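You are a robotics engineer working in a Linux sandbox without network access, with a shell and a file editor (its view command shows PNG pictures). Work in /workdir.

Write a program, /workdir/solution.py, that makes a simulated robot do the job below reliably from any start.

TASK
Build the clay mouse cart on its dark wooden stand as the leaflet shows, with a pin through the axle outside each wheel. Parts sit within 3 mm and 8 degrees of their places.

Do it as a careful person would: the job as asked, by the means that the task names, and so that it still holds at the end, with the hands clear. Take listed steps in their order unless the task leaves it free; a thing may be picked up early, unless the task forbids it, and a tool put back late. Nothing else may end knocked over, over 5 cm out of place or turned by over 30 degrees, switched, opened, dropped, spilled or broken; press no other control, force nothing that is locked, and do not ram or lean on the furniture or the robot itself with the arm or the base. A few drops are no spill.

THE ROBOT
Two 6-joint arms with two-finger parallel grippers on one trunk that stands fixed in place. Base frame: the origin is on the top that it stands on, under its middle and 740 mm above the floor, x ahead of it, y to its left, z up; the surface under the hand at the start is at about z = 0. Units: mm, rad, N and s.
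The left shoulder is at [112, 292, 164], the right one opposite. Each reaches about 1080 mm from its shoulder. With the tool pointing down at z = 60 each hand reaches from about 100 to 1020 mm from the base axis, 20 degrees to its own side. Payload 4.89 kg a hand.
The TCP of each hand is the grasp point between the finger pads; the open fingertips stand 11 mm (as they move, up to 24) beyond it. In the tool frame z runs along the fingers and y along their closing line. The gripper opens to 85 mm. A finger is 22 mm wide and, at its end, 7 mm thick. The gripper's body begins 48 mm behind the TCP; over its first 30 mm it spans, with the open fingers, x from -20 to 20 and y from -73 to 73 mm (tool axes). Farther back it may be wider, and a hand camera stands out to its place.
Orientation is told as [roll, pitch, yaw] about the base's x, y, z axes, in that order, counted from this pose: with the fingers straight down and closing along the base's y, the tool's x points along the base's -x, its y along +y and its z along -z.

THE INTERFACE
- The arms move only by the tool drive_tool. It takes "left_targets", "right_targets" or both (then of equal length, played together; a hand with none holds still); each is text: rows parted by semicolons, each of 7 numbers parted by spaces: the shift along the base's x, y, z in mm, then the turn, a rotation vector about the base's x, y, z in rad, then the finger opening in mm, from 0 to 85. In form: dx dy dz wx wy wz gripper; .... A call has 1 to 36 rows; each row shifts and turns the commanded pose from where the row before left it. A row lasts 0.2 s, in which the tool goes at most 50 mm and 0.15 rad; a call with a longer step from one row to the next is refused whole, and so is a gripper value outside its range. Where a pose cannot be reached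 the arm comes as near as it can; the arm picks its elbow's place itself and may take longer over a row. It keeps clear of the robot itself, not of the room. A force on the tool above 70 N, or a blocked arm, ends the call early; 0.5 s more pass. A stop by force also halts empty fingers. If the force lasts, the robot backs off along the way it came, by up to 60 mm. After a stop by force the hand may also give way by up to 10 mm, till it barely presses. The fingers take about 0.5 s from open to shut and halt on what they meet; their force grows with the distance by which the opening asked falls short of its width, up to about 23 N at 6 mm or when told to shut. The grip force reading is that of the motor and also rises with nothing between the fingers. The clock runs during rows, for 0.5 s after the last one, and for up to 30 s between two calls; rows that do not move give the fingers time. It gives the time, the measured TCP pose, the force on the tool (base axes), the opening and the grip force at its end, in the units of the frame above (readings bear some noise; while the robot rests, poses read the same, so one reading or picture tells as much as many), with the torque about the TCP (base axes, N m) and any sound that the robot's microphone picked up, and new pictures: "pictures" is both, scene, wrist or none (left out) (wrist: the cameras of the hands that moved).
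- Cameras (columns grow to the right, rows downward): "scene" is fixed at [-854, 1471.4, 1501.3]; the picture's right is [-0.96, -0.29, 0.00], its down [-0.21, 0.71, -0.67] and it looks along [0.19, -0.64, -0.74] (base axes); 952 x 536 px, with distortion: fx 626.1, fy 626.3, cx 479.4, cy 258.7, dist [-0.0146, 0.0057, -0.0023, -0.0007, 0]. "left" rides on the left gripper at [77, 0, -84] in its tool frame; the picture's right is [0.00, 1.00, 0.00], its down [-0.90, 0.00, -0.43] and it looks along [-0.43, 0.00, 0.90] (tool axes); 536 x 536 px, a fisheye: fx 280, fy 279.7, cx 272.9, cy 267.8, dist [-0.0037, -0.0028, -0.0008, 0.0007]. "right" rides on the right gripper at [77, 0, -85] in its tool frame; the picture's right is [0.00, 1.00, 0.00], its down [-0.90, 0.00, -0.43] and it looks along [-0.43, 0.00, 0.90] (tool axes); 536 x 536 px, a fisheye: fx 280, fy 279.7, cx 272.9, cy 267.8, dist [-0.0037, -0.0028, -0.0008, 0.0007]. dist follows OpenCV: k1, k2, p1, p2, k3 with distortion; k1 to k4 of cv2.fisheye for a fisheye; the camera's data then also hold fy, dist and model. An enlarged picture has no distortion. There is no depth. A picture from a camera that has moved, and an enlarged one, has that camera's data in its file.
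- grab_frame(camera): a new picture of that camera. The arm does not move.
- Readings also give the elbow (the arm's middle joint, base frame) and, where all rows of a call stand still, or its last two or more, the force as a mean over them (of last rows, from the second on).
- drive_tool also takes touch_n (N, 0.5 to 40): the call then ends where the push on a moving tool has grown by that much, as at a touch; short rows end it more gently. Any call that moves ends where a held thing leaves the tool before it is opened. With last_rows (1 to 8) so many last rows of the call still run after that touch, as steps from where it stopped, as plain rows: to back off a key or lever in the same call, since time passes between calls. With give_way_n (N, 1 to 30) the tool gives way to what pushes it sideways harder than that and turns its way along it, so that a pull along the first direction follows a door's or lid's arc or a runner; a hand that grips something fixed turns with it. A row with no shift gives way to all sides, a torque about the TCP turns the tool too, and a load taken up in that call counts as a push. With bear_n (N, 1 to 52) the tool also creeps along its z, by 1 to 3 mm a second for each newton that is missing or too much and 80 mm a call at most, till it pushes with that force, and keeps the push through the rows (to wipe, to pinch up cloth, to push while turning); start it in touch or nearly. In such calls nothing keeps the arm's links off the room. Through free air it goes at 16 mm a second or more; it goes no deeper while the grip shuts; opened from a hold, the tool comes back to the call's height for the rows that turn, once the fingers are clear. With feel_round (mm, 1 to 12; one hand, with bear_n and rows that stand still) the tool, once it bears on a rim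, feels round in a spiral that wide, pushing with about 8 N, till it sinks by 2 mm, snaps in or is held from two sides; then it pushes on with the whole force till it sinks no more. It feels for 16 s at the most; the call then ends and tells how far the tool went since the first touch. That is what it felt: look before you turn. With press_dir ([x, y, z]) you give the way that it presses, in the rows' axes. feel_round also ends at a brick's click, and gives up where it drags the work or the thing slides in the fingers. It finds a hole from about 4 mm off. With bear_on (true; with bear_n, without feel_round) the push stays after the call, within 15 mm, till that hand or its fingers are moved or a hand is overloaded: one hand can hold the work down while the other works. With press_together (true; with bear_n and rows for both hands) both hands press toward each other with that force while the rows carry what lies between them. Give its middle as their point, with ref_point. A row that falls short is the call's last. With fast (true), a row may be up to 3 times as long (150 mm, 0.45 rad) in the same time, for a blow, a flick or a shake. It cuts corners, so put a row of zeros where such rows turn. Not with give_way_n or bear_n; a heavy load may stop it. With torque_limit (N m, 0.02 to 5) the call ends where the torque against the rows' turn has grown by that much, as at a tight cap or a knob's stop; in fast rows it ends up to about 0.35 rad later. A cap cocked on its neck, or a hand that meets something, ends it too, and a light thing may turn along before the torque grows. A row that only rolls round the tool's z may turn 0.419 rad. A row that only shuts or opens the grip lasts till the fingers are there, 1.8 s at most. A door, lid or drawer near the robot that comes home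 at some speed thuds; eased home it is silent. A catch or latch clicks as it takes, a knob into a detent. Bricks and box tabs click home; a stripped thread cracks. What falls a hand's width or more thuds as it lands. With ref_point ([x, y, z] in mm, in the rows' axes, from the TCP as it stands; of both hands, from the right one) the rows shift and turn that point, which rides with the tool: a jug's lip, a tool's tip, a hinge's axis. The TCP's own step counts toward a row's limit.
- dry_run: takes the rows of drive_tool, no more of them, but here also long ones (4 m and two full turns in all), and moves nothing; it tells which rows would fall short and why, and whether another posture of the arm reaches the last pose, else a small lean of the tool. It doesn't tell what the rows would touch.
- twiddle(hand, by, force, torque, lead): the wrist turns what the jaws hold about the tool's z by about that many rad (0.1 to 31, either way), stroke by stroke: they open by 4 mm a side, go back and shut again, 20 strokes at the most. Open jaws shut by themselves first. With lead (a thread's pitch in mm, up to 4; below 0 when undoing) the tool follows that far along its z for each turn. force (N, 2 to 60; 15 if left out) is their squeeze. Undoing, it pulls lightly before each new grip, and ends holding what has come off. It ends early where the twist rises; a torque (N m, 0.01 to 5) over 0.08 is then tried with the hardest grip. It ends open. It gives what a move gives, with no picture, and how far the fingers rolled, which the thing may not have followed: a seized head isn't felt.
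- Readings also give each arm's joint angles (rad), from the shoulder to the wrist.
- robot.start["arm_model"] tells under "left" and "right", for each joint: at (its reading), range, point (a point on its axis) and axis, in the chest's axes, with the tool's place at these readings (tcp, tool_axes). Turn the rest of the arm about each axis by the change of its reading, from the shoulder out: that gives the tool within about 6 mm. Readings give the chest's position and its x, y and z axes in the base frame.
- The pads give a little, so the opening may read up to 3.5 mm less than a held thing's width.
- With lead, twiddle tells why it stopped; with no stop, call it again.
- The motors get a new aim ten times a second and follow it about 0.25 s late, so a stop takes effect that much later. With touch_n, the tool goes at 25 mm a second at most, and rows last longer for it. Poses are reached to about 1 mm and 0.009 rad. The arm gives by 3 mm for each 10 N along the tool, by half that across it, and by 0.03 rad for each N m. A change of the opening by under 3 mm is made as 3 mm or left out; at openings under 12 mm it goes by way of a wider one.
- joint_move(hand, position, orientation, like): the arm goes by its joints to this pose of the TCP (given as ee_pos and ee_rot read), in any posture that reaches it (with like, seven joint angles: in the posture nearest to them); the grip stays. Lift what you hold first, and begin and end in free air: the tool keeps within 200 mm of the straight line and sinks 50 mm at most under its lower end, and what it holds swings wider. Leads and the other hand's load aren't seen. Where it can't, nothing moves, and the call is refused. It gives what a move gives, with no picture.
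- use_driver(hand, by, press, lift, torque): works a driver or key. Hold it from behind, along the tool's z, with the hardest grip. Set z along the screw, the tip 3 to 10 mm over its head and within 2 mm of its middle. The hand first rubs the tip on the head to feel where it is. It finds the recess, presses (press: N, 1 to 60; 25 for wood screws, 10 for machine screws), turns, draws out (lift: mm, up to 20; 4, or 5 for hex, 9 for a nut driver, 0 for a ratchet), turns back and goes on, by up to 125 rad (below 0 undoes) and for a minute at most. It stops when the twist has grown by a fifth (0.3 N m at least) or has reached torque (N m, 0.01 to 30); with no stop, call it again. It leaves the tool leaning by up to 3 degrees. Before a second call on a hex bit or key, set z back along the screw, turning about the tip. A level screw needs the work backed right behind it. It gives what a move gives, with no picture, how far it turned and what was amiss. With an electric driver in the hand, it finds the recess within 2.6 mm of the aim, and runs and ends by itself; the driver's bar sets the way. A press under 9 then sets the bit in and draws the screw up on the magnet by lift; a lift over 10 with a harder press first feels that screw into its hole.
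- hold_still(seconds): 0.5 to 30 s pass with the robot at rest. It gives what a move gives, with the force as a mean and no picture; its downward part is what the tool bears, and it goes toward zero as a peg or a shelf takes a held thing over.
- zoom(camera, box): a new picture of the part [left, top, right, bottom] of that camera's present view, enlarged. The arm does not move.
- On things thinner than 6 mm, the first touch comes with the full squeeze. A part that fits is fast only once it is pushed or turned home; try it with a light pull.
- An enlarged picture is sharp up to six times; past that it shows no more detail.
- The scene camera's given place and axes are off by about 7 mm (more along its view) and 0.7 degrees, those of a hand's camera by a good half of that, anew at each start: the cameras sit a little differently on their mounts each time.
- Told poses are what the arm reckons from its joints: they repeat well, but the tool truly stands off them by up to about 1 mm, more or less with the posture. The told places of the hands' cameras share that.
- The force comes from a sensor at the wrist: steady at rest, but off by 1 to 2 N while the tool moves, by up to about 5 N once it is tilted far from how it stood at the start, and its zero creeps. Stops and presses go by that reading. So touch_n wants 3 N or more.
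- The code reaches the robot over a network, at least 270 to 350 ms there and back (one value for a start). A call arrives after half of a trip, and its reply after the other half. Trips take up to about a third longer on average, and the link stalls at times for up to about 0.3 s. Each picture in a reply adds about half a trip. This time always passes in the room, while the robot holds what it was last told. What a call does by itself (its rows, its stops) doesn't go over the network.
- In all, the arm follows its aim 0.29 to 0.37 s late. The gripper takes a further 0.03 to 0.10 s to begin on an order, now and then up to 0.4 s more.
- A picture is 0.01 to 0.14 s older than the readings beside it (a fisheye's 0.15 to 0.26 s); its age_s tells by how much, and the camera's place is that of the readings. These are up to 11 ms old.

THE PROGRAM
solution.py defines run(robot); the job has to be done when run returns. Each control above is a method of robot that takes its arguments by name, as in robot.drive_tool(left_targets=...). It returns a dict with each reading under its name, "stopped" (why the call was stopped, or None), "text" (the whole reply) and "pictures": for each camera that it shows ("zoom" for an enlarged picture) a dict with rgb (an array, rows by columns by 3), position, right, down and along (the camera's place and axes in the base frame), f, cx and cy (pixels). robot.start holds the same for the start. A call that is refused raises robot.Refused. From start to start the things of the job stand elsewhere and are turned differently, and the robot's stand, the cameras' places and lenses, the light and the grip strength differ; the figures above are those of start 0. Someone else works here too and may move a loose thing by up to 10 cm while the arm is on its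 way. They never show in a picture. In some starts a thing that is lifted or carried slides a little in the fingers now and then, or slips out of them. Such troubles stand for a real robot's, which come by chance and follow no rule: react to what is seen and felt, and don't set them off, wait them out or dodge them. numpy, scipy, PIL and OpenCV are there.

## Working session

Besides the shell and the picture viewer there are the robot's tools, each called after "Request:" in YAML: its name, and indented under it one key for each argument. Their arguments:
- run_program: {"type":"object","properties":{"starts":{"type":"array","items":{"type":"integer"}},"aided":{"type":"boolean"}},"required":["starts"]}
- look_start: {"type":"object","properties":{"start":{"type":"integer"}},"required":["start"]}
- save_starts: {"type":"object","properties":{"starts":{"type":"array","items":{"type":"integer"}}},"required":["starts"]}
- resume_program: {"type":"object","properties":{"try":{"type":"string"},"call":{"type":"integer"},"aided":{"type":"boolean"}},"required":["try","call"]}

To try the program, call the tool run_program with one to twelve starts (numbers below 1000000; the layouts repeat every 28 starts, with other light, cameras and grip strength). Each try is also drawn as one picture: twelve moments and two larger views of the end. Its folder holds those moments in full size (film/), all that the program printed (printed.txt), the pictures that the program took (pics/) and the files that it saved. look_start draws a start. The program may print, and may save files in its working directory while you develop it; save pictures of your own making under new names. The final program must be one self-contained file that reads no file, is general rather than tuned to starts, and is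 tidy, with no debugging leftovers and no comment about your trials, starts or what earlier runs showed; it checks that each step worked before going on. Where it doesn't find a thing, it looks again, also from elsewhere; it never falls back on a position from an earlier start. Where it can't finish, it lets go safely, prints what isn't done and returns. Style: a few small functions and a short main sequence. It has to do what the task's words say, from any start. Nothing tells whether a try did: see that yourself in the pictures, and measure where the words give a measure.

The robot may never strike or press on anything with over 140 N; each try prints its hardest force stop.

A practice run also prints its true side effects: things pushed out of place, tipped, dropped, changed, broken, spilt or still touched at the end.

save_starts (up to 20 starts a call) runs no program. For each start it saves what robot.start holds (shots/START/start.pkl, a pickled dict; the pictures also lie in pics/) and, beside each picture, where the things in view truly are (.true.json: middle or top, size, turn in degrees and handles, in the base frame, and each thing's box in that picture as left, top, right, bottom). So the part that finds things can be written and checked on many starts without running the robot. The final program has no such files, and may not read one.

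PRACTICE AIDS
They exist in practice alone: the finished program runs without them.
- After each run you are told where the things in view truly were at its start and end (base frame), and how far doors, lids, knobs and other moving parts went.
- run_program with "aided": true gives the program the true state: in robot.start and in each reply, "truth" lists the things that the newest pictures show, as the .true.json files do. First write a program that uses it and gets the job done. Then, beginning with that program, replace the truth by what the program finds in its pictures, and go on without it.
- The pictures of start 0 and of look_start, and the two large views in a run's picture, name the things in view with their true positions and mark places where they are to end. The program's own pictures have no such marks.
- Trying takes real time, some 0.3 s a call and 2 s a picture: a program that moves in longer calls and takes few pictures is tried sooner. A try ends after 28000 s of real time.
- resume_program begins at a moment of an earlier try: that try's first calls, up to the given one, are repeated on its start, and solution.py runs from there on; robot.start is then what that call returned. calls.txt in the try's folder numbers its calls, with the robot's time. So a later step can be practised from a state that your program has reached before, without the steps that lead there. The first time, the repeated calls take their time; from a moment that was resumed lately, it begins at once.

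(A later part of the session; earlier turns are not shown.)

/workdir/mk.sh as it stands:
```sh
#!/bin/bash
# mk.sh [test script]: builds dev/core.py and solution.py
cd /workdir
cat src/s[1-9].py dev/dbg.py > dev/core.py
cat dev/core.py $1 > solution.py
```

```bash
cd /workdir; sed -n 620,1060p /tmp/final.py
```

```text
    """What hides things from a camera."""
    y, tip = opening / 2, fingertip(opening)
    finger = [box([-11.3, y - 1.1, tip - 38], [11.3, y + 6.8, tip + 0.4]),
              box([-7.5, y + 6, tip - 45], [7.5, y + 13.5, tip - 6]),
              np.r_[box([-15, y - 1, tip - 50], [15, y + 33, tip - 38]), box([-20, 5, -95], [20, 72, -65])]]
    return [Piece(None, points * [1, side, 1]) for points in finger for side in (-1, 1)] + [
        Piece(None, box([-20, -30, -95], [20, 30, -47]))]


@cache
def gripper_balls(opening):
    """Rows of x, y, z and radius that fill the gripper and its camera."""
    y, tip = opening / 2, fingertip(opening)
    pad = [(x, y + 3.2, tip - z, 3.5) for x in (-7.5, 0, 7.5) for z in (3.5, 9, 15, 22, 30)]
    back = [(0, y + 6.5, tip - z, 6.5) for z in (13, 22, 31, 40)] + [(x, y + 10, tip - 9.5, 3.5) for x in (-4, 4)]
    links = [np.linspace((x, y + 7, tip - 47, 8), (x * 1.8, 13, -80, 9), 4) for x in (-6, 6)] + [
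        np.linspace((x, y + 25, tip - 52, 9), (x, 62, -68 - 0.27 * opening, 9), 4) for x in (-5, 5)]
    finger = np.vstack([pad, back, *links, (0, 8, -69, 22), (0, 20, -92, 25)])
    trunk = [(0, 0, z, 42) for z in (-125, -160, -200)] + [(-42, 0, -100, 25), (55, 0, -112, 14), (81, 0, -99, 24)]
    return np.vstack([finger, finger * [1, -1, 1, 1], trunk])


def ball_gap(these, those):
    return (cdist(these[:, :3], those[:, :3]) - these[:, 3:] - those[:, 3]).min()


def straight(A, B, step):
    """Poses evenly spaced on the way from A to B."""
    twist = twist_between(A, B)
    count = int(max(norm(twist[:3]) / step, norm(twist[3:]) / 0.12)) + 1
    return [moved(A, twist * t) for t in np.arange(1, count + 1) / count]


@dataclass(eq=False)
class Load(Thing):
    """A part between the fingers; its pose is in the tool's frame."""
    grasped: np.ndarray     # its pose as the fingers closed, or since it last slid
    width: float
    origin: np.ndarray      # where it was picked up
    tries: int = 0


class Hand:
    """One arm with its gripper and camera."""

    def __init__(self, robot, name):
        self.robot, self.name, self.reading = robot, name, robot.start
        self.side = 1 if name == "right" else -1
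        self.shoulder = np.array([60, -420 * self.side, 164])
        self.home = pose([400, -260 if name == "right" else 620, 330]) @ DOWN
        self.pose, self.opening = self.measured(), 85
        self.mounts, self.camera_error, self.white = [], np.eye(4), np.zeros(2)
        self.load = None
        self.trail = []     # where its swings through free air have ended, the latest first
        self.parked = np.vstack([self.chain(self.joints(self.home))[1], [*self.home[:3, 3] + 70 * UP, 110]])

    def measured(self):
        return pose(self.reading[f"{self.name}_ee_pos"], *np.degrees(self.reading[f"{self.name}_ee_rot"])) @ DOWN

    def width(self):
        return self.reading[f"{self.name}_width"]

    def force(self):
        return np.array(self.reading[f"{self.name}_wrist_force"])

    def joints(self, T):
        """The joint angles for a tool pose, elbow up, or None if it is out of reach."""
        x, y, z = T[:3, 3] - HAND_LENGTH * T[:3, 2] - self.shoulder
        if np.hypot(x, y) < WRIST_ASIDE + 15:
            return None
        pan = np.arctan2(y, x) - self.side * np.arcsin(WRIST_ASIDE / np.hypot(x, y))
        c, s = np.cos(pan), np.sin(pan)
        M = np.array([[c, s, 0], [-s, c, 0], [0, 0, 1]]) @ T[:3, :3] * [-1, 1, -1]
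        pitch = np.arctan2(M[0, 2], M[2, 2])
        out, up = c * x + s * y - WRIST_AHEAD * np.cos(pitch), z + WRIST_AHEAD * np.sin(pitch)
        stretch = (out ** 2 + up ** 2 - UPPER_ARM ** 2 - FOREARM ** 2) / (2 * UPPER_ARM * FOREARM)
        bend = np.arccos(np.clip(stretch, -1, 1))
        lift = np.arctan2(out, up) - np.arctan2(FOREARM * np.sin(bend), UPPER_ARM + FOREARM * np.cos(bend))
        q = np.array([pan, lift, bend, lift + bend - pitch, np.arccos(M[1, 2]), np.arctan2(M[1, 0], M[1, 1])])
        return q if ((q > JOINT_RANGES[:, 0]) & (q < JOINT_RANGES[:, 1])).all() else None

    def chain(self, q):
        """The tool's pose at these joint angles, and balls that fill the arm from its foot on."""
        pan, lift, bend, pitch = q[0], q[1], q[1] + q[2], q[1] + q[2] - q[3]
        aside = np.array([0, self.side, 0])
        elbow = UPPER_ARM * np.array([np.sin(lift), 0, np.cos(lift)])
        knuckle = elbow + FOREARM * np.array([np.sin(bend), 0, np.cos(bend)])
        wrist = knuckle + WRIST_ASIDE * aside + WRIST_AHEAD * np.array([np.cos(pitch), 0, -np.sin(pitch)])
        links = [(-130 * UP, 0 * UP, 65, 3), (70 * aside, 138 * aside, 65, 2),
                 (138 * aside, elbow + 138 * aside, 52, 8), (elbow + 20 * aside, elbow + 150 * aside, 60, 3),
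                 (elbow + 7 * aside, knuckle + 7 * aside, 42, 9),
                 (knuckle - 15 * aside, knuckle + WRIST_ASIDE * aside, 46, 4), (wrist, wrist, 62, 1)]
        balls = np.vstack([np.linspace([*a, radius], [*b, radius], count) for a, b, radius, count in links])
        base = pose(self.shoulder, z=np.degrees(pan))
        turn = Rotation.from_euler("YXZ", [pitch, q[4] - np.pi / 2, q[5]]).as_rotvec()
        return base @ twisted(np.r_[wrist, turn]) @ DOWN @ pose([0, 0, HAND_LENGTH]), carry_balls(base, balls)

    def swing(self, A, B):
        """Tool poses on the way from A to B at even joint speeds, or None."""
        start, end = self.joints(A), self.joints(B)
        if start is None or end is None:
            return None
        for count in range(1, 200):
            poses = [A] + [self.chain(q)[0] for q in np.linspace(start, end, count + 1)[1:]]
            steps = np.array([twist_between(a, b) for a, b in zip(poses, poses[1:])])
            if norm(steps[:, :3], axis=1).max() < 44 and norm(steps[:, 3:], axis=1).max() < 0.14:
                return poses[1:]

    def drive(self, poses, **options):
        """Goes through the poses and comes to rest; tells whether the last was reached."""
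        poses = [self.pose] + list(poses) + [poses[-1]]
        rows = [" ".join(f"{value:.5f}" for value in [*twist_between(a, b), self.opening])
                for a, b in zip(poses, poses[1:])]
        for first in range(0, len(rows), 36):
            targets = {f"{self.name}_targets": ";".join(rows[first:first + 36])}
            self.reading = self.robot.drive_tool(**targets, **options)
            if self.reading["stopped"]:
                break
        self.pose = self.measured()
        return not self.reading["stopped"] and self.is_at(poses[-1])

    def is_at(self, T):
        short = twist_between(self.pose, T)
        return norm(short[:3]) < 8 and norm(short[3:]) < 0.1

    def slide(self, T, step=25, **options):
        return self.drive(straight(self.pose, T, step), **options)

    def set_opening(self, opening):
        self.opening = float(np.clip(opening, 0, 85))
        self.reading = self.robot.drive_tool(**{f"{self.name}_targets": f"0 0 0 0 0 0 {self.opening:.1f}"})

    def photo(self, point, size):
        """An enlarged picture of that many mm around the point."""
        local = carry(inv(self.pose @ CAMERA @ self.camera_error), point)
        depth = max(local[2], 0.3 * norm(local))
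        corners = (local[:2] + np.array([[-1, -1], [1, -1], [1, 1], [-1, 1]]) * size / 2) / depth
        slopes = norm(corners, axis=1, keepdims=True) + 1e-9
        u, v = np.clip(FISHEYE_CENTRE + FISHEYE_F * corners * np.arctan(slopes) / slopes, 0, FISHEYE_SIZE).T
        left, top = min(max(u[0], u[3]), FISHEYE_SIZE - 30), min(max(v[0], v[1]), FISHEYE_SIZE - 30)
        window = [left, top, max(min(u[1], u[2]), left + 30), max(min(v[2], v[3]), top + 30)]
        view = View(self.robot.zoom(camera=self.name, box=[round(x) for x in window])["pictures"]["zoom"], self)
        self.mounts.append(twist_between(CAMERA, inv(self.measured()) @ view.told))
        mount = np.mean(self.mounts, axis=0)
        self.pose = view.tool = view.told @ inv(moved(CAMERA, mount))
        view.gripper = gripper_pieces(self.width()), view.tool
        return view


# ---------------------------------------------------------------------------- the bench

SIGHT_LINES = [pose(z=z) @ pose(y=-lean) @ pose(z=-z) for lean in (24, 36, 10) for z in range(30, 390, 40)]
REGIONS = [(350, 140), (370, -100), (350, 380), (480, -290), (250, -260), (520, -140), (220, 440), (480, 520),
           (190, 80), (330, 620), (590, -420)]
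WAYPOINTS = [[pose([x, y, 330]) @ DOWN] for x, y in ((420, 140), (420, -80), (340, 60))]
WAYS_UP = [(0, 0, 1), (-1, 0, 2), (0, 1, 2), (0, -1, 2), (1, 0, 2), (0, 2, 1), (0, 1, 0)]   # y: to the arm's own side
TABLE = np.mgrid[140:701:5, -460:741:5, 0:1].T[0]
BOARD_TOP, RACK_TOP = 12, 34


class Bench:
    """The hands, and what they have seen on the table."""

    def __init__(self, robot):
        self.robot = robot
        self.hands = self.right, self.left = Hand(robot, "right"), Hand(robot, "left")
        self.leaflet, self.boards, self.racks, self.things = (UNSEEN, pose()), [], [], []
        self.tried = []     # tool poses that have had their chance
        self.slack = 0      # mm by which the arms may come closer to things than they usually do
        self.setback = None
        self.bare, self.boarded = np.zeros((2, *TABLE.shape[:2]))    # votes for each point of TABLE
        self.regions = [np.array([x, y, 30]) for x, y in REGIONS]

    def other(self, hand):
        return self.left if hand is self.right else self.right

    def nearer_hand(self, point):
        return self.right if point[1] < -130 else self.left

    def free_hand(self, point):
        hand = self.nearer_hand(point)
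        return self.other(hand) if hand.load else hand

    def known(self, kind):
        return [thing for thing in self.things if thing.kind is kind]

    def around(self, *but):
        return [(ROOM, pose()), self.leaflet, *self.racks] + [t.solid for t in self.things if t not in but]

    def repeats(self, T):
        return sum(norm(twist_between(T, U) * [1, 1, 1, 40, 40, 40]) < 15 for U in self.tried if norm(T - U) < 15)

    def clearance(self, hand, T, solids, opening):
        """The least gap between the arm at that tool pose and anything else, itself included."""
        q = hand.joints(T)
        if q is None:
            return -np.inf
        arm, gripper = hand.chain(q)[1], carry_balls(T, gripper_balls(opening))
        balls = np.vstack([gripper, arm[5:]])
        spare = np.where(norm(balls[:, :3] - T[:3, 3], axis=1) > 100, 6, 0)
        return min((solids.distance(balls[:, :3]) - balls[:, 3] - spare).min() + self.slack,
                   (arm[5:, 2] - arm[5:, 3]).min() - RACK_TOP - 8,
                   ball_gap(gripper, arm[:22]) - 22, ball_gap(balls, self.other(hand).parked) - 10)

    def no_way(self, what):
        """The setback for a plan that has failed; the next plan gets more slack."""
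        self.slack = min(self.slack + 1.5, 3)
        return Setback(f"there is no way {what}")

    def route(self, hand, goal, opening=None):
        """Tool poses that lead up and over everything, and those from there down to the goal; or None."""
        solids, opening = Solids(self.around()), opening or hand.width()
        held = np.zeros((0, 3)) if hand.load is None else hand.load.points[::4]

        def gap(T):
            return min(self.clearance(hand, T, solids, opening), solids.distance(carry(T, held)).min(initial=99))

        def lowest(T):
            return carry(T, np.vstack([gripper_balls(opening)[:, :3], held]))[:, 2].min()

        def climb(T, height):
            poses, least = [T], min(gap(T) - 1, 6)
            while T is not None and lowest(T) < height and len(poses) < 20:
                steps = (shifted(T, 25 * unit(np.multiply(way, [1, -hand.side, 1]))) for way in WAYS_UP)
                T = next((step for step in steps if all(gap(U) > least for U in straight(T, step, 15))), None)
                poses += [] if T is None else [T]
            return poses

        for height in (TRAVEL_HEIGHT, 2 * TRAVEL_HEIGHT):
            up, down = climb(hand.pose, height), climb(goal, height)[::-1]
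            needed = min(4, gap(up[-1]) - 1, gap(down[0]) - 1)
            floor = min(CLUTTER_HEIGHT, lowest(up[-1]) - 5, lowest(down[0]) - 5)
            for back, onward in product((0, 2, 3, 4), ([], *WAYPOINTS, [hand.home])):
                via = hand.trail[:back] + onward
                swings = list(map(hand.swing, [up[-1], *via], [*via, down[0]]))
                if all(swings) and all(lowest(T) > floor and gap(T) > needed for swing in swings for T in swing):
                    return up[1:] + sum(swings, []), down[1:]

    def follow(self, hand, route):
        if route is None:
            raise self.no_way(f"for the {hand.name} hand")
        over, down = route
        hand.trail.insert(0, over[-1])
        if not hand.drive(over) or down and not hand.drive(down, touch_n=10):
            self.tried.append((over + down)[-1])
            raise Setback(f"the {hand.name} hand did not get through")

    def park(self, hand):
        if not hand.is_at(hand.home):
            self.follow(hand, self.route(hand, hand.home))

    def travel(self, hand, goal):
        self.park(self.other(hand))
        self.follow(hand, self.route(hand, goal))

    def outlook(self, hand, point, distance, heading, taken):
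        """A route to where the camera sees the point along a line well apart from those taken, or None."""
        def novelty(line):
            return min([angle(line[:3, 2], view.eye - point) for view in taken] + [38])

        solids, screen = Solids(self.around()), Solids([self.leaflet])
        for line, turn in product(sorted(SIGHT_LINES, key=novelty, reverse=True), (0, 45, -45, 90, -90)):
            eye = point + distance * line[:3, 2]
            T = moved(pose(eye, y=8.5, z=heading + turn), twist_between(pose(), line) / 2) @ DOWN @ pose(-CAMERA[:3, 3])
            in_sight = screen.entry(eye, [point]).min() > 0.8
            if novelty(line) > 12 and in_sight and not self.repeats(T) and self.clearance(hand, T, solids, 85) > 12:
                route = self.route(hand, T)
                if route:
                    return route

    def look(self, hand, point, size, headings=(0, 0, 0)):
        """Pictures of that many mm around the point, one for each heading of the tool."""
        views = []
        self.park(self.other(hand))
        for heading in headings:
            route = self.outlook(hand, point, 135 + size / 2, heading, views)
            if route:
                self.follow(hand, route)
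                if hand.opening < 85:
                    hand.set_opening(85)
                views.append(hand.photo(point, size))
        return views

    def calibrate(self, hand):
        """Finds the stand and, from it, how the hand's camera truly sits."""
        for point in [stand.middle for stand in self.known(STAND)] + self.regions:
            views = self.look(hand, point, 400, headings=(0, 90, -90, 0))
            hand.white = white_of(views[0]) if views else hand.white
            for start in (T for seen in sightings(STAND, views) for T in guesses(STAND, STAND.rests, *seen)[:1]):
                hand.camera_error = pose()
                T, share = fit(STAND, shifted(start, (1 - start[2, 3]) * UP), views, [],
                               leeway=(10, 10, 1, 0.05, 0.05, 10), calibrate=True)
                if share > SURE:
                    self.things = [Thing(STAND, facing_robot(T))]
                    return
        raise Setback("the stand is not in sight")

    def find_leaflet(self, hand):
        """Returns two pictures that show the leaflet, if there are such."""
        for x, y in ((410, 140), (340, 140), (410, 0), (340, 280)):
            views = []
            for aside in (-70, 70):
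                self.travel(hand, pose([x, y + aside, 370], y=-22) @ DOWN)
                views.append(hand.photo(carry(hand.pose @ CAMERA, [0, -60, 300]), 520))
            if leaflet_tent(views):
                return views
        raise Setback("the leaflet is not in sight")

    def get_bearings(self):
        self.things = []
        views = self.find_leaflet(self.right)
        self.leaflet = leaflet_tent(views)
        for hand in (self.right, self.left):
            self.calibrate(hand)
        self.leaflet = leaflet_tent(views) or self.leaflet

    def track(self, thing, views, leeway, fitter=fit):
        """Fits a thing anew; returns how much of its outline shows."""
        T, share = fitter(thing.kind, thing.pose, views, self.sight_blockers(thing, views), leeway=leeway)
        if share > FAINT:
            thing.pose = T
        return share

    def sight_blockers(self, thing, views):
        load = views[0].hand.load
        held = [] if load is None else [(load.kind.pieces, views[0].tool @ load.pose)]
        return self.around(thing)[1:] + held

    def search_next(self, point):
        self.regions.insert(0, np.r_[point[:2], 30])

    def map_table(self, views):
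        """Notes where the table is bare, and where the boards lie."""
        for view in views:
            self.bare = np.clip(self.bare + view.votes(TABLE, "table"), -3, 3)
            self.boarded = np.clip(self.boarded + view.votes(TABLE + BOARD_TOP * UP, "board"), -3, 3)
        count, labels = cv2.connectedComponents(
            cv2.morphologyEx(np.uint8(self.boarded > 0), cv2.MORPH_OPEN, np.ones((5, 5))))
        areas = [np.float32(TABLE[labels == label, :2]) for label in range(1, count)]
        outlines = [cv2.boxPoints((middle, np.add(size, 7), turn))
                    for middle, size, turn in (cv2.minAreaRect(area) for area in areas if len(area) > 200)]
        self.boards = [Piece(None, *[np.c_[corners, [z] * 4] for z in (0, BOARD_TOP)]) for corners in outlines]

    def scan(self, hand, point, size):
        """Brings up to date what is known of the things around the point."""
        views = self.look(hand, point, size)
        self.map_table(views)
        shares = {thing: self.track(thing, views, (4, 4, 4, 8, 8, 8), best_fit)
                  for thing in self.things if len(showing(views, thing)) > 1}
        doubted = [thing for thing in shares if shares[thing] <= LIKELY]
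        self.things = [thing for thing in self.things if thing not in doubted]
        for kind in KINDS:
            missing = kind.count - len(self.known(kind))
            if missing:
                self.things += recognise(kind, views, self.known(kind), self.around()[1:])[:missing]
        for thing in doubted:
            alike = self.known(thing.kind)
            if len(alike) < thing.kind.count and all(apart(thing, other) for other in alike):
                if shares[thing] > FAINT:
                    self.things.append(thing)
                else:
                    self.search_next(thing.middle)
        for stand in self.known(STAND):
            stand.pose = facing_robot(stand.pose)
        for rack in filter(None, map(rack_under, self.things)):
            self.racks = [old for old in self.racks if norm(old[1][:3, 3] - rack[1][:3, 3]) > 15] + [rack]

    def search(self):
        """Scans the region that is next in turn."""
        point = self.regions.pop(0)
        self.regions.append(point)
        self.scan(self.free_hand(point), point, 420)


# ---------------------------------------------------------------------------- planning

HOVER, RUN_UP, STAND_OFF = 5, 8, 45
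LIFT, BACK_OFF = 40 * UP, pose([0, 0, -STAND_OFF])
BOARD_LEVEL = [Piece(None, box([0, -600, 0], [700, 800, BOARD_TOP]))]


@dataclass
class Reach:
    """A way for a hand to hold a part at a pose, and the opening with which it comes or goes."""
    cost: float
    hand: Hand
    grip: Grip
    pose: np.ndarray
    opening: float


def base_pose(bench, slot):
    """Where the slot's base is, or will be."""
    if not bench.known(STAND):
        raise Setback("the stand is not in sight")
    if slot.base is STAND or occupant(bench, SLOTS[0]):
        return bench.known(slot.base)[0].pose
    return goal(bench, SLOTS[0])


def goal(bench, slot):
    return base_pose(bench, slot) @ slot.pose


def way_out(bench, slot):
    """The shift that takes a part well clear of its slot."""
    way = base_pose(bench, slot)[:3, :3] @ slot.way_out
    return way + (HOVER + RUN_UP) * unit(way)


def misfit(kind, T, place):
    """By how many mm and degrees a part at T is off its place."""
    axes = [0, 2] if len(kind.twins) == 1 else [2]
    turn = min(max(angle(T[:3, axis], (place @ twin)[:3, axis]) for axis in axes) for twin in kind.twins)
    return norm(carry(T, kind.middle) - carry(place, kind.middle)), turn


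def occupant(bench, slot, within=None):
    place, within = goal(bench, slot), within or (slot.play, 10)
    return next((t for t in bench.known(slot.kind) if np.less(misfit(t.kind, t.pose, place), within).all()), None)


def open_slots(bench):
    return [slot for slot in SLOTS if not (bench.known(STAND) and occupant(bench, slot))]


def loose_things(bench):
    mounted = [occupant(bench, slot) for slot in SLOTS if bench.known(STAND)]
    return [thing for thing in bench.things if thing not in mounted and thing.kind is not STAND]


def strain(bench, hand, T):
    """How awkward a tool pose is, obstacles aside."""
    tilt = angle(T[:3, 2], -UP)
    q = hand.joints(T) if tilt < 100 else None
    if q is None:
        return np.inf
    margin = np.minimum(q - JOINT_RANGES[:, 0], JOINT_RANGES[:, 1] - q).min()
    return (tilt / 45) ** 2 + 0.1 / margin + 0.7 * (hand is not bench.nearer_hand(T[:3, 3])) + 3 * bench.repeats(T)
```

```bash
cd /workdir; sed -n 1060,1600p /tmp/final.py
```

```text
def reaches(bench, kind, place, way, but=(), holds=None):
    """The best Reach, if any, for each hand and grip on a part at that place, which leaves it by that way."""
    on_table = carry(place, kind.points)[:, 2].min() < BOARD_TOP / 2
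    around = bench.around(*but) + [(bench.boards if on_table else BOARD_LEVEL, pose())]
    others, everything = Solids(around), Solids(around + [(kind.pieces, place)])
    hover = way - RUN_UP * unit(way)
    sight = Solids(around + [(kind.pieces, shifted(place, hover))])
    mouth = place[:3, 3] + hover - (HOVER - 1) * unit(way) + lathe([(2, 0), (6, 0)], 8)

    def reach(cost, hand, grip, T):
        tool, gap = T @ grip.pose, 10
        for shift in (0 * way, way / 3, way * 2 / 3, way, way + LIFT):
            gap = min(gap, bench.clearance(hand, shifted(tool, shift), others, grip.width))
            if gap < 1:
                return None
        room, opening = max((min(bench.clearance(hand, tool @ pose([0, 0, -back]), everything, opening)
                                 for back in np.linspace(0, STAND_OFF, 5)), opening)
                            for opening in np.clip(grip.width + np.array([6, 12, 20]), 16, 85))
        hidden = way is not LIFT and (sight.entry((shifted(tool, hover) @ CAMERA)[:3, 3], mouth).min(axis=1) < 1).mean()
        return Reach(cost + 3 / gap + 3 / room + 3 * hidden, hand, grip, T, opening) if room > 1 else None

    found = {}
    for hand, grip in holds or product(bench.hands, kind.grips):
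        poses = [place @ twin for twin in kind.twins]
        best = None
        for cost, T in sorted(((strain(bench, hand, T @ grip.pose), T) for T in poses), key=lambda pair: pair[0]):
            if cost + 0.7 < (best.cost if best else np.inf):
                best = min(filter(None, (best, reach(cost, hand, grip, T))), key=lambda r: r.cost, default=None)
        if best:
            found[hand, grip] = best
    return found


def cheapest(takes, puts):
    """The cost of the best hold that suits both ends of a move, and that hold."""
    return min(((takes[hold].cost + puts[hold].cost + hold[1].cost, hold) for hold in takes if hold in puts),
               key=lambda pair: pair[0], default=(np.inf, None))


def way_off(bench, thing):
    """The way a thing has to leave: off the slot that it is on, else up."""
    slots = [slot for slot in SLOTS if slot.kind is thing.kind and occupant(bench, slot, (20, 25)) is thing]
    return way_out(bench, slots[0]) if slots else LIFT


def ways_to_take(bench, thing, but=()):
    way = way_off(bench, thing)
    others = Solids([(ROOM, pose())] + [t.solid for t in loose_things(bench) if t not in (thing, *but)])
    gaps = [others.distance(thing.points + way * part).min() for part in np.linspace(0, 1, 9)]
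    return {} if min(gaps) < min(gaps[0], 0) - 1.5 else reaches(bench, thing.kind, thing.pose, way, (thing, *but))


def ways_to_mount(bench, slot, but=(), holds=None):
    return reaches(bench, slot.kind, goal(bench, slot), way_out(bench, slot), but, holds)


def free_spots(bench, near, but):
    """A few points of bare table with room around them, the nearest first."""
    solids, spots = Solids(bench.around(*but)[1:]), []
    inner = TABLE[14:-14:3, 16:-20:3].reshape(-1, 3)
    for spot in sorted(inner[solids.distance(inner + 30 * UP) > 90], key=lambda spot: norm(spot - near)):
        if all(norm(spot - other) > 90 for other in spots) and (bench.bare[norm(TABLE - spot, axis=2) < 70] > 0).all():
            spots.append(spot)
    return spots[:7]


def prospect(bench, slot, T, mounts, but):
    """The cost of mounting a part that lies at T; much more if it has to be turned once more before."""
    def tilt(grip):
        return min(angle((slot.pose @ twin @ grip.pose)[:3, 2], -UP) for twin in slot.kind.twins)

    cost = cheapest(reaches(bench, slot.kind, T, LIFT, but, list(mounts)), mounts)[0] if mounts else np.inf
    takes = reaches(bench, slot.kind, T, LIFT, but) if cost > 30 else {}
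    return min([cost] + [30 + take.cost + tilt(take.grip) / 5 for take in takes.values()])


def plan_aside(bench, kind, takes, near, but=()):
    """The hold and the Reach for laying a part on the table so that it is easy to mount from there."""
    slot = next(slot for slot in open_slots(bench) + SLOTS if slot.kind is kind)
    mounts = ways_to_mount(bench, slot, but)
    best = np.inf, None, None
    for spot in free_spots(bench, near, but):
        for (x, y), z in product(kind.rests, [0] if kind is WHEEL else range(0, 360, 45)):
            T = pose(spot, x, y, z) @ pose(-kind.middle)
            T = shifted(T, (0.5 - carry(T, kind.points)[:, 2].min()) * UP)
            puts = reaches(bench, kind, T, LIFT, but, list(takes))
            cost, hold = cheapest(takes, puts)
            if cost + 4 < best[0]:
                cost += prospect(bench, slot, T, mounts, but)
                best = min(best, (cost, hold, puts[hold]), key=lambda plan: plan[0])
        if best[0] < 20:
            break
    return best[1:]


def plan_take(bench, slot, thing):
    """What to pick up, and how: the thing itself to mount or to turn it, or else one that is in its way."""
    takes, mounts = ways_to_take(bench, thing), ways_to_mount(bench, slot, [thing])
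    cost, hold = cheapest(takes, mounts)
    while hold and not bench.route(hold[0], takes[hold].pose @ hold[1].pose @ BACK_OFF, takes[hold].opening):
        del takes[hold]
        cost, hold = cheapest(takes, mounts)
    if cost < 14:
        return thing, takes[hold]
    near = [t for t in loose_things(bench) if t is not thing and Solids([t.solid]).distance(thing.points).min() < 90]
    blockers = [t for t in near if cheapest(ways_to_take(bench, thing, [t]), mounts)[0] < min(cost, 14)]
    for other in blockers + [thing] + ([] if takes else near):
        ways = ways_to_take(bench, other)
        aside = plan_aside(bench, other.kind, ways, other.middle, [other])[0] if ways else None
        if aside:
            return other, ways[aside]
    return hold and (thing, takes[hold])


def plan_shove(bench, thing):
    """A hand, its pose with shut fingers behind the thing, and a shift to where that can be taken; or None."""
    points, parts = thing.points, np.linspace(0, 1, 13)
    solids = Solids(bench.around(thing) + [(bench.boards, pose())])

    def trouble(shift):
        gaps = [solids.distance(points + 3 * UP + shift * part).min() for part in parts]
        free = min(gaps) > min(gaps[0], 0) - 2
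        takes = reaches(bench, thing.kind, shifted(thing.pose, shift), LIFT, [thing]) if free else {}
        return min((take.cost + take.grip.cost for take in takes.values()), default=np.inf) + norm(shift) / 40

    def pushers(shift):
        along = unit(shift)
        behind = thing.middle + (((points - thing.middle) @ along).min() - 16) * along
        frame = pose([*behind[:2], points[:, 2].min()], z=np.degrees(np.arctan2(along[1], along[0])))
        for aside, x, y, z in product((0, 4, -4), (0, 12, -12, 55, -55), (0, -20, -55), range(0, 360, 90)):
            T = frame @ pose([0, aside, 0], x, y) @ pose(z=z) @ DOWN @ pose([0, 0, -fingertip(0)])
            yield shifted(T, (frame[2, 3] + 6.5 - carry(T, gripper_balls(0)[:, :3])[:, 2].min()) * UP)

    def room(hand, T, shift):
        gap = 10
        for U in [shifted(T, shift * part) for part in parts] + [T @ BACK_OFF]:
            gap = gap > 0 and min(gap, bench.clearance(hand, U, solids, 0) - bench.slack)
        return gap

    heading = goal(bench, SLOTS[0])[:3, 0] * [1, 1, 0]
    shifts = [length * carry(pose(z=z), heading) for z in range(0, 360, 15) for length in (40, 80, 120, 170)]
    for cost, shift in sorted(((trouble(shift), shift) for shift in shifts), key=lambda pair: pair[0])[:20]:
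        stroke = shift + 15 * unit(shift)
        ways = [(hand, T, stroke) for hand, T in product(bench.hands, pushers(shift)) if cost < np.inf]
        ways = [(strain(bench, *way[:2]) + 3 / gap, way) for way in ways if (gap := room(*way)) > 0.5]
        if ways:
            return min(ways, key=lambda pair: pair[0])[1]


# ---------------------------------------------------------------------------- handling

TRIES_PER_SLOT, TRIES_PER_HOLD = 16, 3
KNOB, KNOB_OPENINGS = 116 * UP, (16, 19.5, 38)
UPRIGHT = 3         # mm by which the knob of an upright parasol may seem off


def fetch(bench, slot):
    """The nearest loose part for the slot, freshly seen."""
    for _ in range(len(bench.regions) + 2):
        if slot not in open_slots(bench):
            raise Setback(f"the {slot.name} was in place after all")
        parts = [thing for thing in loose_things(bench) if thing.kind is slot.kind]
        if not parts:
            bench.search()
            continue
        part = min(parts, key=lambda thing: norm(thing.middle - goal(bench, slot)[:3, 3]))
        bench.scan(bench.nearer_hand(part.middle), part.middle, 190 + 0.6 * part.kind.size)
        if part in loose_things(bench):
            return part
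    raise Setback(f"no {slot.kind.name} is in sight")


def confirm(bench, hand, thing):
    """Makes sure that the thing is still where it was seen."""
    view, before = hand.photo(thing.middle, 20 + 1.1 * thing.kind.size), thing.middle
    if bench.track(thing, [view], (1.5, 1.5, 0.6, 1.5, 1.5, 2)) < FAINT or norm(thing.middle - before) > 4:
        raise Setback(f"the {thing.kind.name} has moved")


def has_lost_load(hand):
    return hand.load is not None and not -4 < hand.width() - hand.load.width < 8


def gauge_load(bench, hand, views=()):
    """Measures how the part lies between the fingers, and tells whether it shows.

    It may have pivoted between the pads, or slid along what is or was the plumb line.
    """
    load = hand.load
    if not showing(views, Thing(load.kind, hand.pose @ load.pose)):
        views = [*views, hand.photo(carry(hand.pose, load.middle), 20 + 1.1 * load.kind.size)]
    if has_lost_load(hand):
        raise Setback(f"the {load.kind.name} has slipped out")
    pads, expected = hand.pose @ pose([0, 0, fingertip(load.width) - 7]), hand.pose @ load.grasped
    plumb, others = pads @ pose(y=np.degrees(np.arctan2(-pads[2, 0], -pads[2, 2]))), bench.around()[1:]
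    firm, firm_share = fit(load.kind, expected, views, others, (1.5, 0.4, 0.4, 1, 1.5, 1), pads)
    leeway = (0.4 + angle(load.origin[2, :3], expected[2, :3]) / 15, 0.6, 12, 1.5, 15, 1.5)
    starts = [pads @ pose(y=turn) @ inv(pads) @ expected for turn in (0, 20, -20, 40, -40)]
    slid, slid_share = max((fit(load.kind, start, views, others, leeway, plumb)
                            for start in (starts[:1] if firm_share > LIKELY else starts)), key=lambda pair: pair[1])
    if max(firm_share, slid_share) < FAINT:
        return False
    load.pose = inv(hand.pose) @ firm
    if slid_share > max(firm_share + 0.1, LIKELY) or misfit(load.kind, firm, expected)[0] > 2:
        load.pose = load.grasped = inv(hand.pose) @ slid
    return True


def set_upright(hand, wheel):
    """Turns a wheel that is askew in its rack, where it would jam."""
    axis = wheel.pose[:3, 2]
    pivot = pose(wheel.middle - 22 * UP)
    hand.slide(moved(pivot, np.r_[0, 0, 0, np.cross(axis, axis * [1, 1, 0])]) @ inv(pivot) @ hand.pose)


def lift(bench, hand, way, idle_force, opening):
    """Takes the part off in two steps; puts it back if more than its own weight hangs on the hand."""
    start, kind = hand.pose, hand.load.kind
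    for part in (0.25, 1):
        arrived = hand.slide(shifted(start, part * way), step=4)
        if not arrived or norm(hand.force() - idle_force + kind.weight * UP) > 3:
            if not has_lost_load(hand):
                hand.slide(start, step=2)
                release(bench, hand, opening)
            raise Setback(f"the {kind.name} did not come free")


def pick(bench, thing, take):
    hand, grip, way = take.hand, take.grip, way_off(bench, thing)
    tool = inv(thing.pose) @ take.pose @ grip.pose
    bench.tried.append(take.pose @ grip.pose)
    hand.set_opening(take.opening)
    bench.travel(hand, thing.pose @ tool @ BACK_OFF)
    confirm(bench, hand, thing)
    idle_force = hand.force()
    if not hand.slide(thing.pose @ tool, step=5, touch_n=5):
        if norm((thing.pose @ tool - hand.pose)[:3, 3]) > 4:
            raise Setback(f"the fingers met something at the {thing.kind.name}")
        hand.slide(hand.pose @ pose([0, 0, -1]))
    confirm(bench, hand, thing)
    hand.set_opening(0)
    if not -4 < hand.width() - grip.width < 3:
        hand.set_opening(take.opening)
        raise Setback(f"the fingers did not close on the {thing.kind.name}")
    off = twist_between(pose(), inv(hand.pose) @ thing.pose @ tool)
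    grasped = twisted(off * [1, 0, 1, 0, 1, 0]) @ inv(tool)
    hand.load = Load(thing.kind, grasped, grasped, grip.width, thing.pose)
    bench.things.remove(thing)
    if thing.kind is WHEEL and rack_under(thing) and abs(thing.pose[2, 2]) > 0.05:
        set_upright(hand, thing)
    lift(bench, hand, way, idle_force, take.opening)
    gauge_load(bench, hand)
    return hand


def shove(bench, thing, hand, start, stroke):
    """Pushes a thing out of a tight place with the shut fingertips."""
    bench.tried.append(start)
    hand.set_opening(0)
    bench.travel(hand, start @ BACK_OFF)
    if hand.slide(start, step=5, touch_n=4):
        hand.slide(shifted(start, stroke), step=4, touch_n=5)
        thing.pose = shifted(thing.pose, (hand.pose - start)[:3, 3] * [1, 1, 0])
    hand.slide(hand.pose @ BACK_OFF, step=10)


def take_up(bench, slot):
    """Picks up a part for the slot, or one that is in its way; returns the hand."""
    part = fetch(bench, slot)
    if plan := plan_take(bench, slot, part):
        return pick(bench, *plan)
    if bench.slack and way_off(bench, part) is LIFT and (plan := plan_shove(bench, part)):
        shove(bench, part, *plan)
        raise Setback(f"the {part.kind.name} had to be pushed clear")
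    raise bench.no_way(f"to take the {part.kind.name}")


def release(bench, hand, opening):
    """Lets go, draws back, and notes where the part has been left."""
    bench.things.append(Thing(hand.load.kind, hand.pose @ hand.load.pose))
    hand.set_opening(opening)
    hand.load, bench.slack = None, 0
    hand.slide(hand.pose @ BACK_OFF, step=10)


class Fitting:
    """Puts a held part on its slot, guided by pictures that show both."""

    def __init__(self, bench, hand, slot, place):
        self.bench, self.hand, self.slot = bench, hand, slot
        self.base = bench.known(slot.base)[0]
        self.seen, self.seat = self.base.pose, inv(self.base.pose) @ place
        self.out, self.depth = unit(way_out(bench, slot)), norm(slot.way_out)

    def tool_at(self, distance):
        return shifted(self.base.pose @ self.seat, distance * self.out) @ inv(self.hand.load.pose)

    def miss(self, offset=0):
        """How far the part has still to go in, and how far it is off sideways."""
        shift = (self.hand.pose @ self.hand.load.pose - self.base.pose @ self.seat)[:3, 3] - offset
        return shift @ self.out, norm(np.cross(shift, self.out))

    def gauge(self):
        hand, slot, base = self.hand, self.slot, self.base
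        mouth = carry(base.pose, slot.pose[:3, 3] + slot.way_out)
        view = hand.photo(mouth, 40 + 0.9 * slot.kind.size + norm((hand.pose @ hand.load.pose)[:3, 3] - mouth))
        if not gauge_load(self.bench, hand, [view]):
            raise Setback(f"the {slot.kind.name} does not show in the hand")
        base.pose = self.seen
        share = self.bench.track(base, [view], (1.5, 1.5, 0.4, 0.4, 0.4, 1))
        if 0 < share < (0.5 if hand.load.tries == 1 else 0.3):
            raise Setback(f"the {base.kind.name} has moved")

    def line_up(self, offset):
        """Brings the part before the slot, always from the same side, so that the joints' play doesn't count."""
        for _ in range(5):
            hover = shifted(self.tool_at(self.depth + HOVER), offset)
            start = shifted(hover, RUN_UP * self.out)
            if not self.hand.drive(straight(self.hand.pose, start, 5) + straight(start, hover, 3), touch_n=8):
                raise Setback(f"the {self.slot.kind.name} met something")
            self.gauge()
            if self.miss(offset)[1] < 0.5:
                return

    def push_home(self, offset):
        """Enters by a few mm first, then goes all the way; tells whether the part is home."""
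        for distance in (self.depth - 4, 0.4, 0):
            way = (distance - self.miss()[0]) * self.out
            free = self.hand.slide(shifted(self.hand.pose, way), step=1.5, touch_n=5)
            self.gauge()
            left, aside = min(self.miss(), self.miss(offset), key=lambda miss: miss[1])
            if left < 1.4 or aside > 2.5 or not free:
                break
        return left < 2.5 + 2 * self.out[2] and aside < 3   # from above, it drops the rest of the way

    def draw_out(self):
        if not has_lost_load(self.hand):
            self.hand.slide(shifted(self.hand.pose, (self.depth + HOVER - self.miss()[0]) * self.out), step=3)

    def put_on(self):
        self.bench.travel(self.hand, shifted(self.tool_at(self.depth + HOVER + RUN_UP), LIFT))
        self.gauge()
        sight = (self.tool_at(self.depth) @ CAMERA - self.base.pose @ self.seat)[:3, 3] - self.depth * self.out
        unsure = unit(np.cross(self.out, np.cross(sight, self.out)))
        for nudge in (0, 0, 1.3, -1.3, 2.6, -2.6):
            try:
                self.line_up(nudge * unsure)
                if self.push_home(nudge * unsure):
                    return
            except Setback:
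                self.draw_out()
                raise
            self.draw_out()
        raise Setback(f"the {self.slot.name} would not go on")


def present_hold(hand):
    return hand, Grip(inv(hand.load.pose), hand.load.width, 0)


def lay_aside(bench, hand):
    """Lays the held part on a free spot of the table, or else back where it was."""
    load, hold = hand.load, present_hold(hand)
    put = plan_aside(bench, load.kind, {hold: Reach(0, *hold, None, 0)}, hand.pose[:3, 3])[1]
    place, opening = (put.pose, put.opening) if put else (load.origin, load.width + 10)
    tool = place @ inv(load.pose)
    bench.travel(hand, shifted(tool, LIFT))
    gauge_load(bench, hand)
    hand.slide(place @ inv(load.pose), step=2, touch_n=5)
    release(bench, hand, opening)
    bench.scan(bench.free_hand(place[:3, 3]), carry(place, load.kind.middle), 260)


def inspect(bench, hand):
    bench.scan(hand, goal(bench, SLOTS[0])[:3, 3] + 15 * UP, 250)


def advance(bench, slot):
    """Moves one part: into the slot if that can be done, else aside."""
    hand = next((hand for hand in bench.hands if hand.load), None)
    if hand:
        inspect(bench, bench.other(hand))
    else:
        hand = take_up(bench, slot)
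    hand.load.tries += 1
    hold = present_hold(hand)
    put = ways_to_mount(bench, slot, holds=[hold]).get(hold) if hand.load.kind is slot.kind else None
    if put and hand.load.tries <= TRIES_PER_HOLD:
        bench.tried.append(put.pose @ put.grip.pose)
        Fitting(bench, hand, slot, put.pose).put_on()
        release(bench, hand, put.opening)
        inspect(bench, hand)
    else:
        lay_aside(bench, hand)


def knob_offset(bench, T):
    """How far the knob of a parasol at T is from over its socket."""
    return (carry(T, KNOB) - carry(goal(bench, SLOTS[-1]), KNOB)) * [1, 1, 0]


def unfinished(bench):
    """The open slots; when all are filled, the parasol's if that has tipped in its socket."""
    if slots := open_slots(bench):
        return slots
    return SLOTS[-1:] if norm(knob_offset(bench, occupant(bench, SLOTS[-1]).pose)) > UPRIGHT else []


def centre_knob(bench, hand, parasol):
    for _ in range(4):
        views = [hand.photo(parasol.middle, 190)]
        bench.track(bench.known(BODY)[0], views, (1, 1, 0.4, 0.4, 0.4, 1))
        place = goal(bench, SLOTS[-1])
        T, share = fit(PARASOL, place, views, bench.around(parasol)[1:], (0.3, 0.3, 0.3, 4, 4, 0.1), place)
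        if share < LIKELY or not 0.4 < norm(knob_offset(bench, T)) < UPRIGHT:
            return
        hand.slide(shifted(hand.pose, -0.7 * knob_offset(bench, T)))


def straighten(bench):
    """Takes the tipped parasol by its knob, stands it on its point, and lets go gently."""
    parasol, place = occupant(bench, SLOTS[-1]), goal(bench, SLOTS[-1])
    x, y, _ = knob_offset(bench, parasol.pose)
    tools = [pose(place[:3, 3], z=np.degrees(np.arctan2(-x, y))) @ grip.pose for grip in PARASOL.grips[:2]]
    solids = Solids(bench.around(parasol))
    ways = [way for way in product(bench.hands, tools) if bench.clearance(*way, solids, KNOB_OPENINGS[-1]) > 4]
    if not ways:
        raise bench.no_way("to the parasol's knob")
    hand, tool = min(ways, key=lambda way: strain(bench, *way))
    hand.set_opening(KNOB_OPENINGS[-1])
    bench.travel(hand, tool @ BACK_OFF)
    if hand.slide(tool, step=4, touch_n=4):
        hand.set_opening(0)
        centre_knob(bench, hand, parasol)
        for opening in KNOB_OPENINGS:
            hand.set_opening(opening)
            bench.robot.hold_still(seconds=3)
    hand.slide(hand.pose @ BACK_OFF, step=10)
    inspect(bench, hand)


def recover(bench):
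    """Takes empty hands up from the table, and notes where a part has been lost."""
    for hand in bench.hands:
        if has_lost_load(hand):
            bench.search_next(hand.load.origin[:3, 3])
            bench.search_next(hand.pose[:3, 3])
            hand.load = None
        if hand.load is None and hand.pose[2, 3] < 150:
            hand.slide(hand.pose @ BACK_OFF, step=10)


def attempt(bench, step, *arguments):
    """Tells whether a step went without a setback."""
    try:
        step(bench, *arguments)
        return True
    except (Setback, bench.robot.Refused) as setback:
        bench.setback = setback
        recover(bench)
        return False


def assemble(bench):
    """Fills the slots in the leaflet's order, till all are filled or one has had its tries."""
    tries = dict.fromkeys(SLOTS, 0)
    while unfinished(bench) and tries[slot := unfinished(bench)[0]] < TRIES_PER_SLOT:
        tries[slot] += 1
        if not bench.known(STAND):
            attempt(bench, Bench.search)
        elif slot in open_slots(bench):
            attempt(bench, advance, slot)
        else:
            attempt(bench, straighten)


def withdraw(bench, hand):
    """Frees the hand and takes it clear of the work."""
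    if hand.load and not attempt(bench, lay_aside, hand) and hand.load:
        hand.slide(shifted(hand.pose, -carry(hand.pose, hand.load.points)[:, 2].min() * UP), step=5, touch_n=5)
        release(bench, hand, hand.load.width + 10)
    attempt(bench, Bench.park, hand)


def run(robot):
    bench = Bench(robot)
    if any(attempt(bench, Bench.get_bearings) for _ in range(3)):
        assemble(bench)
    for hand in sorted(bench.hands, key=lambda hand: hand.load is None):
        withdraw(bench, hand)
    if unfinished(bench):
        print(f"Not done: {', '.join(slot.name for slot in unfinished(bench))}. Last setback: {bench.setback}.")
```

```bash
cd /workdir; cat dev/t4.py; ls runs | tail -20; ls runs/024_start171 | head; ls runs/024_start171/pics | head -5; cat dev/sum.sh
```

```text
"""t4.py KIND N SEED: plans (no robot) for a part lying at a random spot of a saved state"""
from o3 import *
import sys,time,glob
core.note=lambda *a:None
K={k.name:k for k in KINDS}[sys.argv[1]]; rng=np.random.default_rng(int(sys.argv[3]))
runs=sorted(glob.glob('../runs/024*'))
for n in range(int(sys.argv[2])):
    b=undump(rng.choice(runs)+'/dumps.pkl'); b.tried=[]
    for h in b.hands: h.pose=h.home
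    i=max(j for j,s in enumerate(SLOTS) if s.kind is K); gone=[occupant(b,s) for s in SLOTS[i:]]; b.things=[t for t in b.things if t not in gone]
    st=b.known(STAND)[0].middle; sol=Solids(b.around()[1:]); brd=Solids([(b.boards,pose())]); base=Solids([(STAND.pieces[:1],b.known(STAND)[0].pose)])
    while 1:
        rest=K.rests[rng.integers(len(K.rests))]; T=pose(np.r_[st[:2]+rng.normal(size=2)*[90,170],0],*rest,rng.uniform(0,360))@pose(-K.middle)
        P=carry(T,K.points); F=P*[1,1,0]+5*UP; on=[(brd.distance(F)<0).mean(),(base.distance(F)<0).mean()]
        if any(0<o<0.8 for o in on): continue
        z=12 if on[0] else 15.5 if on[1] else 0; T=shifted(T,(z+0.3-P[:,2].min())*UP); P=carry(T,K.points)
        if sol.distance(P+UP).min()>0 and 170<P[:,0].mean()<620: break
    th=Thing(K,T); b.things.append(th); out=[]; t0=time.time(); slot=SLOTS[i]; head=f"{(th.middle-st*[1,1,0]).round()} z{z} {rest}"
    print(head,end=" ",flush=True); head=slot.name
    for it in range(5):
        plan=plan_take(b,slot,th)
        if not plan:
            p=b.slack and plan_shove(b,th)
            if p: th.pose=shifted(th.pose,p[2]-15*unit(p[2])); out.append('shove%.0f'%(norm(p[2])-15))
            elif b.slack==3: out.append('FAIL'); break
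            else: b.no_way(''); out.append('-')
            continue
        thing,take=plan; hold=take.hand,take.grip; b.things.remove(thing)
        put=ways_to_mount(b,slot,holds=[hold]).get(hold) if thing.kind is K else None
        if put: out.append('mount%d'%K.grips.index(take.grip)); break
        put=plan_aside(b,thing.kind,{hold:take},thing.middle)[1]; b.slack=0
        if not put: out.append('FAILaside'); break
        thing.pose=put.pose; b.things.append(thing); out.append('aside%d'%thing.kind.grips.index(take.grip))
    print(head,' '.join(out),'%.0fs'%(time.time()-t0),flush=True)
019_start156
019_start159
019_start160
020_start10
021_start146
022_start146
023_start144
024_start168
024_start171
024_start175
024_start179
024_start180
024_start182
024_start184
024_start187
024_start188
024_start189
024_start192
024_start193
025_start146
calls.pkl
calls.txt
dumps.pkl
film
film.png
log.txt
pics
printed.txt
solution.py
000_left.json
000_left.png
000_right.json
000_right.png
000_scene.json
#!/bin/bash
for d in /workdir/runs/$1_start*; do echo "== $(basename $d) $(tail -1 $d/calls.txt | cut -d' ' -f2)s: $(grep -E '^(mount|aside|SETBACK|STOPPED|END)' $d/log.txt | sed -E 's/^mount (rear|front) (left|right) (.).*/\3/; s/^mount (....).*/\1/; s/^aside (.).*/ASIDE\1/; s/^SETBACK (.*) \[.*/[\1]/' | tr '\n' ' ' | cut -c1-${2:-700})"; done
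```

```bash
cd /workdir; ls runs/024_start171/pics | sed -n 5,20p; export OMP_NUM_THREADS=1 OPENBLAS_NUM_THREADS=1; ./mk.sh; cd dev; (timeout 500 python t4.py wheel 12 1 > /tmp/w1.txt 2>&1 &) ; timeout 500 python t4.py wheel 12 2 > /tmp/w2.txt 2>&1; cat /tmp/w1.txt /tmp/w2.txt
```

```text
000_scene.json
000_scene.png
003_zoom.json
003_zoom.png
006_zoom.json
006_zoom.png
008_zoom.json
008_zoom.png
011_zoom.json
011_zoom.png
014_zoom.json
014_zoom.png
016_zoom.json
016_zoom.png
020_zoom.json
020_zoom.png
[-170.  -30.    7.] z0 (0, 0) front right wheel mount8 1s
[  68. -280.   19.] z12 (0, 0) [ 70. 350.  19.] z12 (0, 0) front right wheel mount8 2s
[-156. -256.    7.] z0 (0, 0) front right wheel mount7 2s
[  93. -241.   19.] z12 (0, 0) front right wheel mount7 2s
[ -96. -260.   19.] z12 (0, 0) front right wheel mount8 2s
[  7. 257.  19.] z12 (0, 0) front right wheel mount8 1s
[ 17. 192.  19.] z12 (0, 0) front right wheel mount8 1s
[-141.  -45.    7.] z0 (0, 0) front right wheel - shove40 mount8 31s
[ -48. -229.   19.] z12 (0, 0) front right wheel mount8 6s
[-40. 353.  19.] z12 (0, 0) front right wheel mount7 2s
[155. -49.   7.] z0 (0, 0) front right wheel mount6 1s
[-191.  128.    7.] z0 (0, 0) front right wheel mount7 2s
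[-114.  193.   19.] z12 (0, 0) front right wheel mount7 2s
```

View /workdir/runs/024_start171/pics/003_zoom.png

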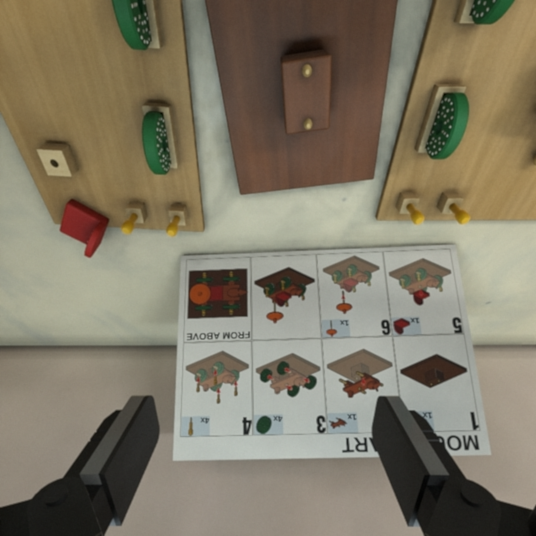

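```bash
cat /tmp/w1.txt; echo; echo ---; cat /tmp/w2.txt; pgrep -af t4.py
```

```text
[-170.  -30.    7.] z0 (0, 0) front right wheel mount8 1s
[  68. -280.   19.] z12 (0, 0) 
---
[ 70. 350.  19.] z12 (0, 0) front right wheel mount8 2s
[-156. -256.    7.] z0 (0, 0) front right wheel mount7 2s
[  93. -241.   19.] z12 (0, 0) front right wheel mount7 2s
[ -96. -260.   19.] z12 (0, 0) front right wheel mount8 2s
[  7. 257.  19.] z12 (0, 0) front right wheel mount8 1s
[ 17. 192.  19.] z12 (0, 0) front right wheel mount8 1s
[-141.  -45.    7.] z0 (0, 0) front right wheel - shove40 mount8 31s
[ -48. -229.   19.] z12 (0, 0) front right wheel mount8 6s
[-40. 353.  19.] z12 (0, 0) front right wheel mount7 2s
[155. -49.   7.] z0 (0, 0) front right wheel mount6 1s
[-191.  128.    7.] z0 (0, 0) front right wheel mount7 2s
[-114.  193.   19.] z12 (0, 0) front right wheel mount7 2s
13892 timeout 500 python t4.py wheel 12 1
```

```bash
sleep 120; cat /tmp/w1.txt; pgrep -af t4.py
```

```text
[-170.  -30.    7.] z0 (0, 0) front right wheel mount8 1s
[  68. -280.   19.] z12 (0, 0) front right wheel aside6 aside6 aside6 aside6 aside6 88s
[-133.  -19.    7.] z0 (0, 0) front right wheel - shove40 mount8 26s
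[-58.  -0.  23.] z15.5 (0, 0) front right wheel - - FAIL 39s
[158. -19.   7.] z0 (0, 0) front right wheel mount7 2s
[ 56. 433.   7.] z0 (0, 0) front right wheel mount7 2s
[  25. -197.   19.] z12 (0, 0) front right wheel mount7 2s
[  16. -284.   19.] z12 (0, 0) front right wheel mount7 2s
[-70.  15.  23.] z15.5 (0, 0) 13892 timeout 500 python t4.py wheel 12 1
```

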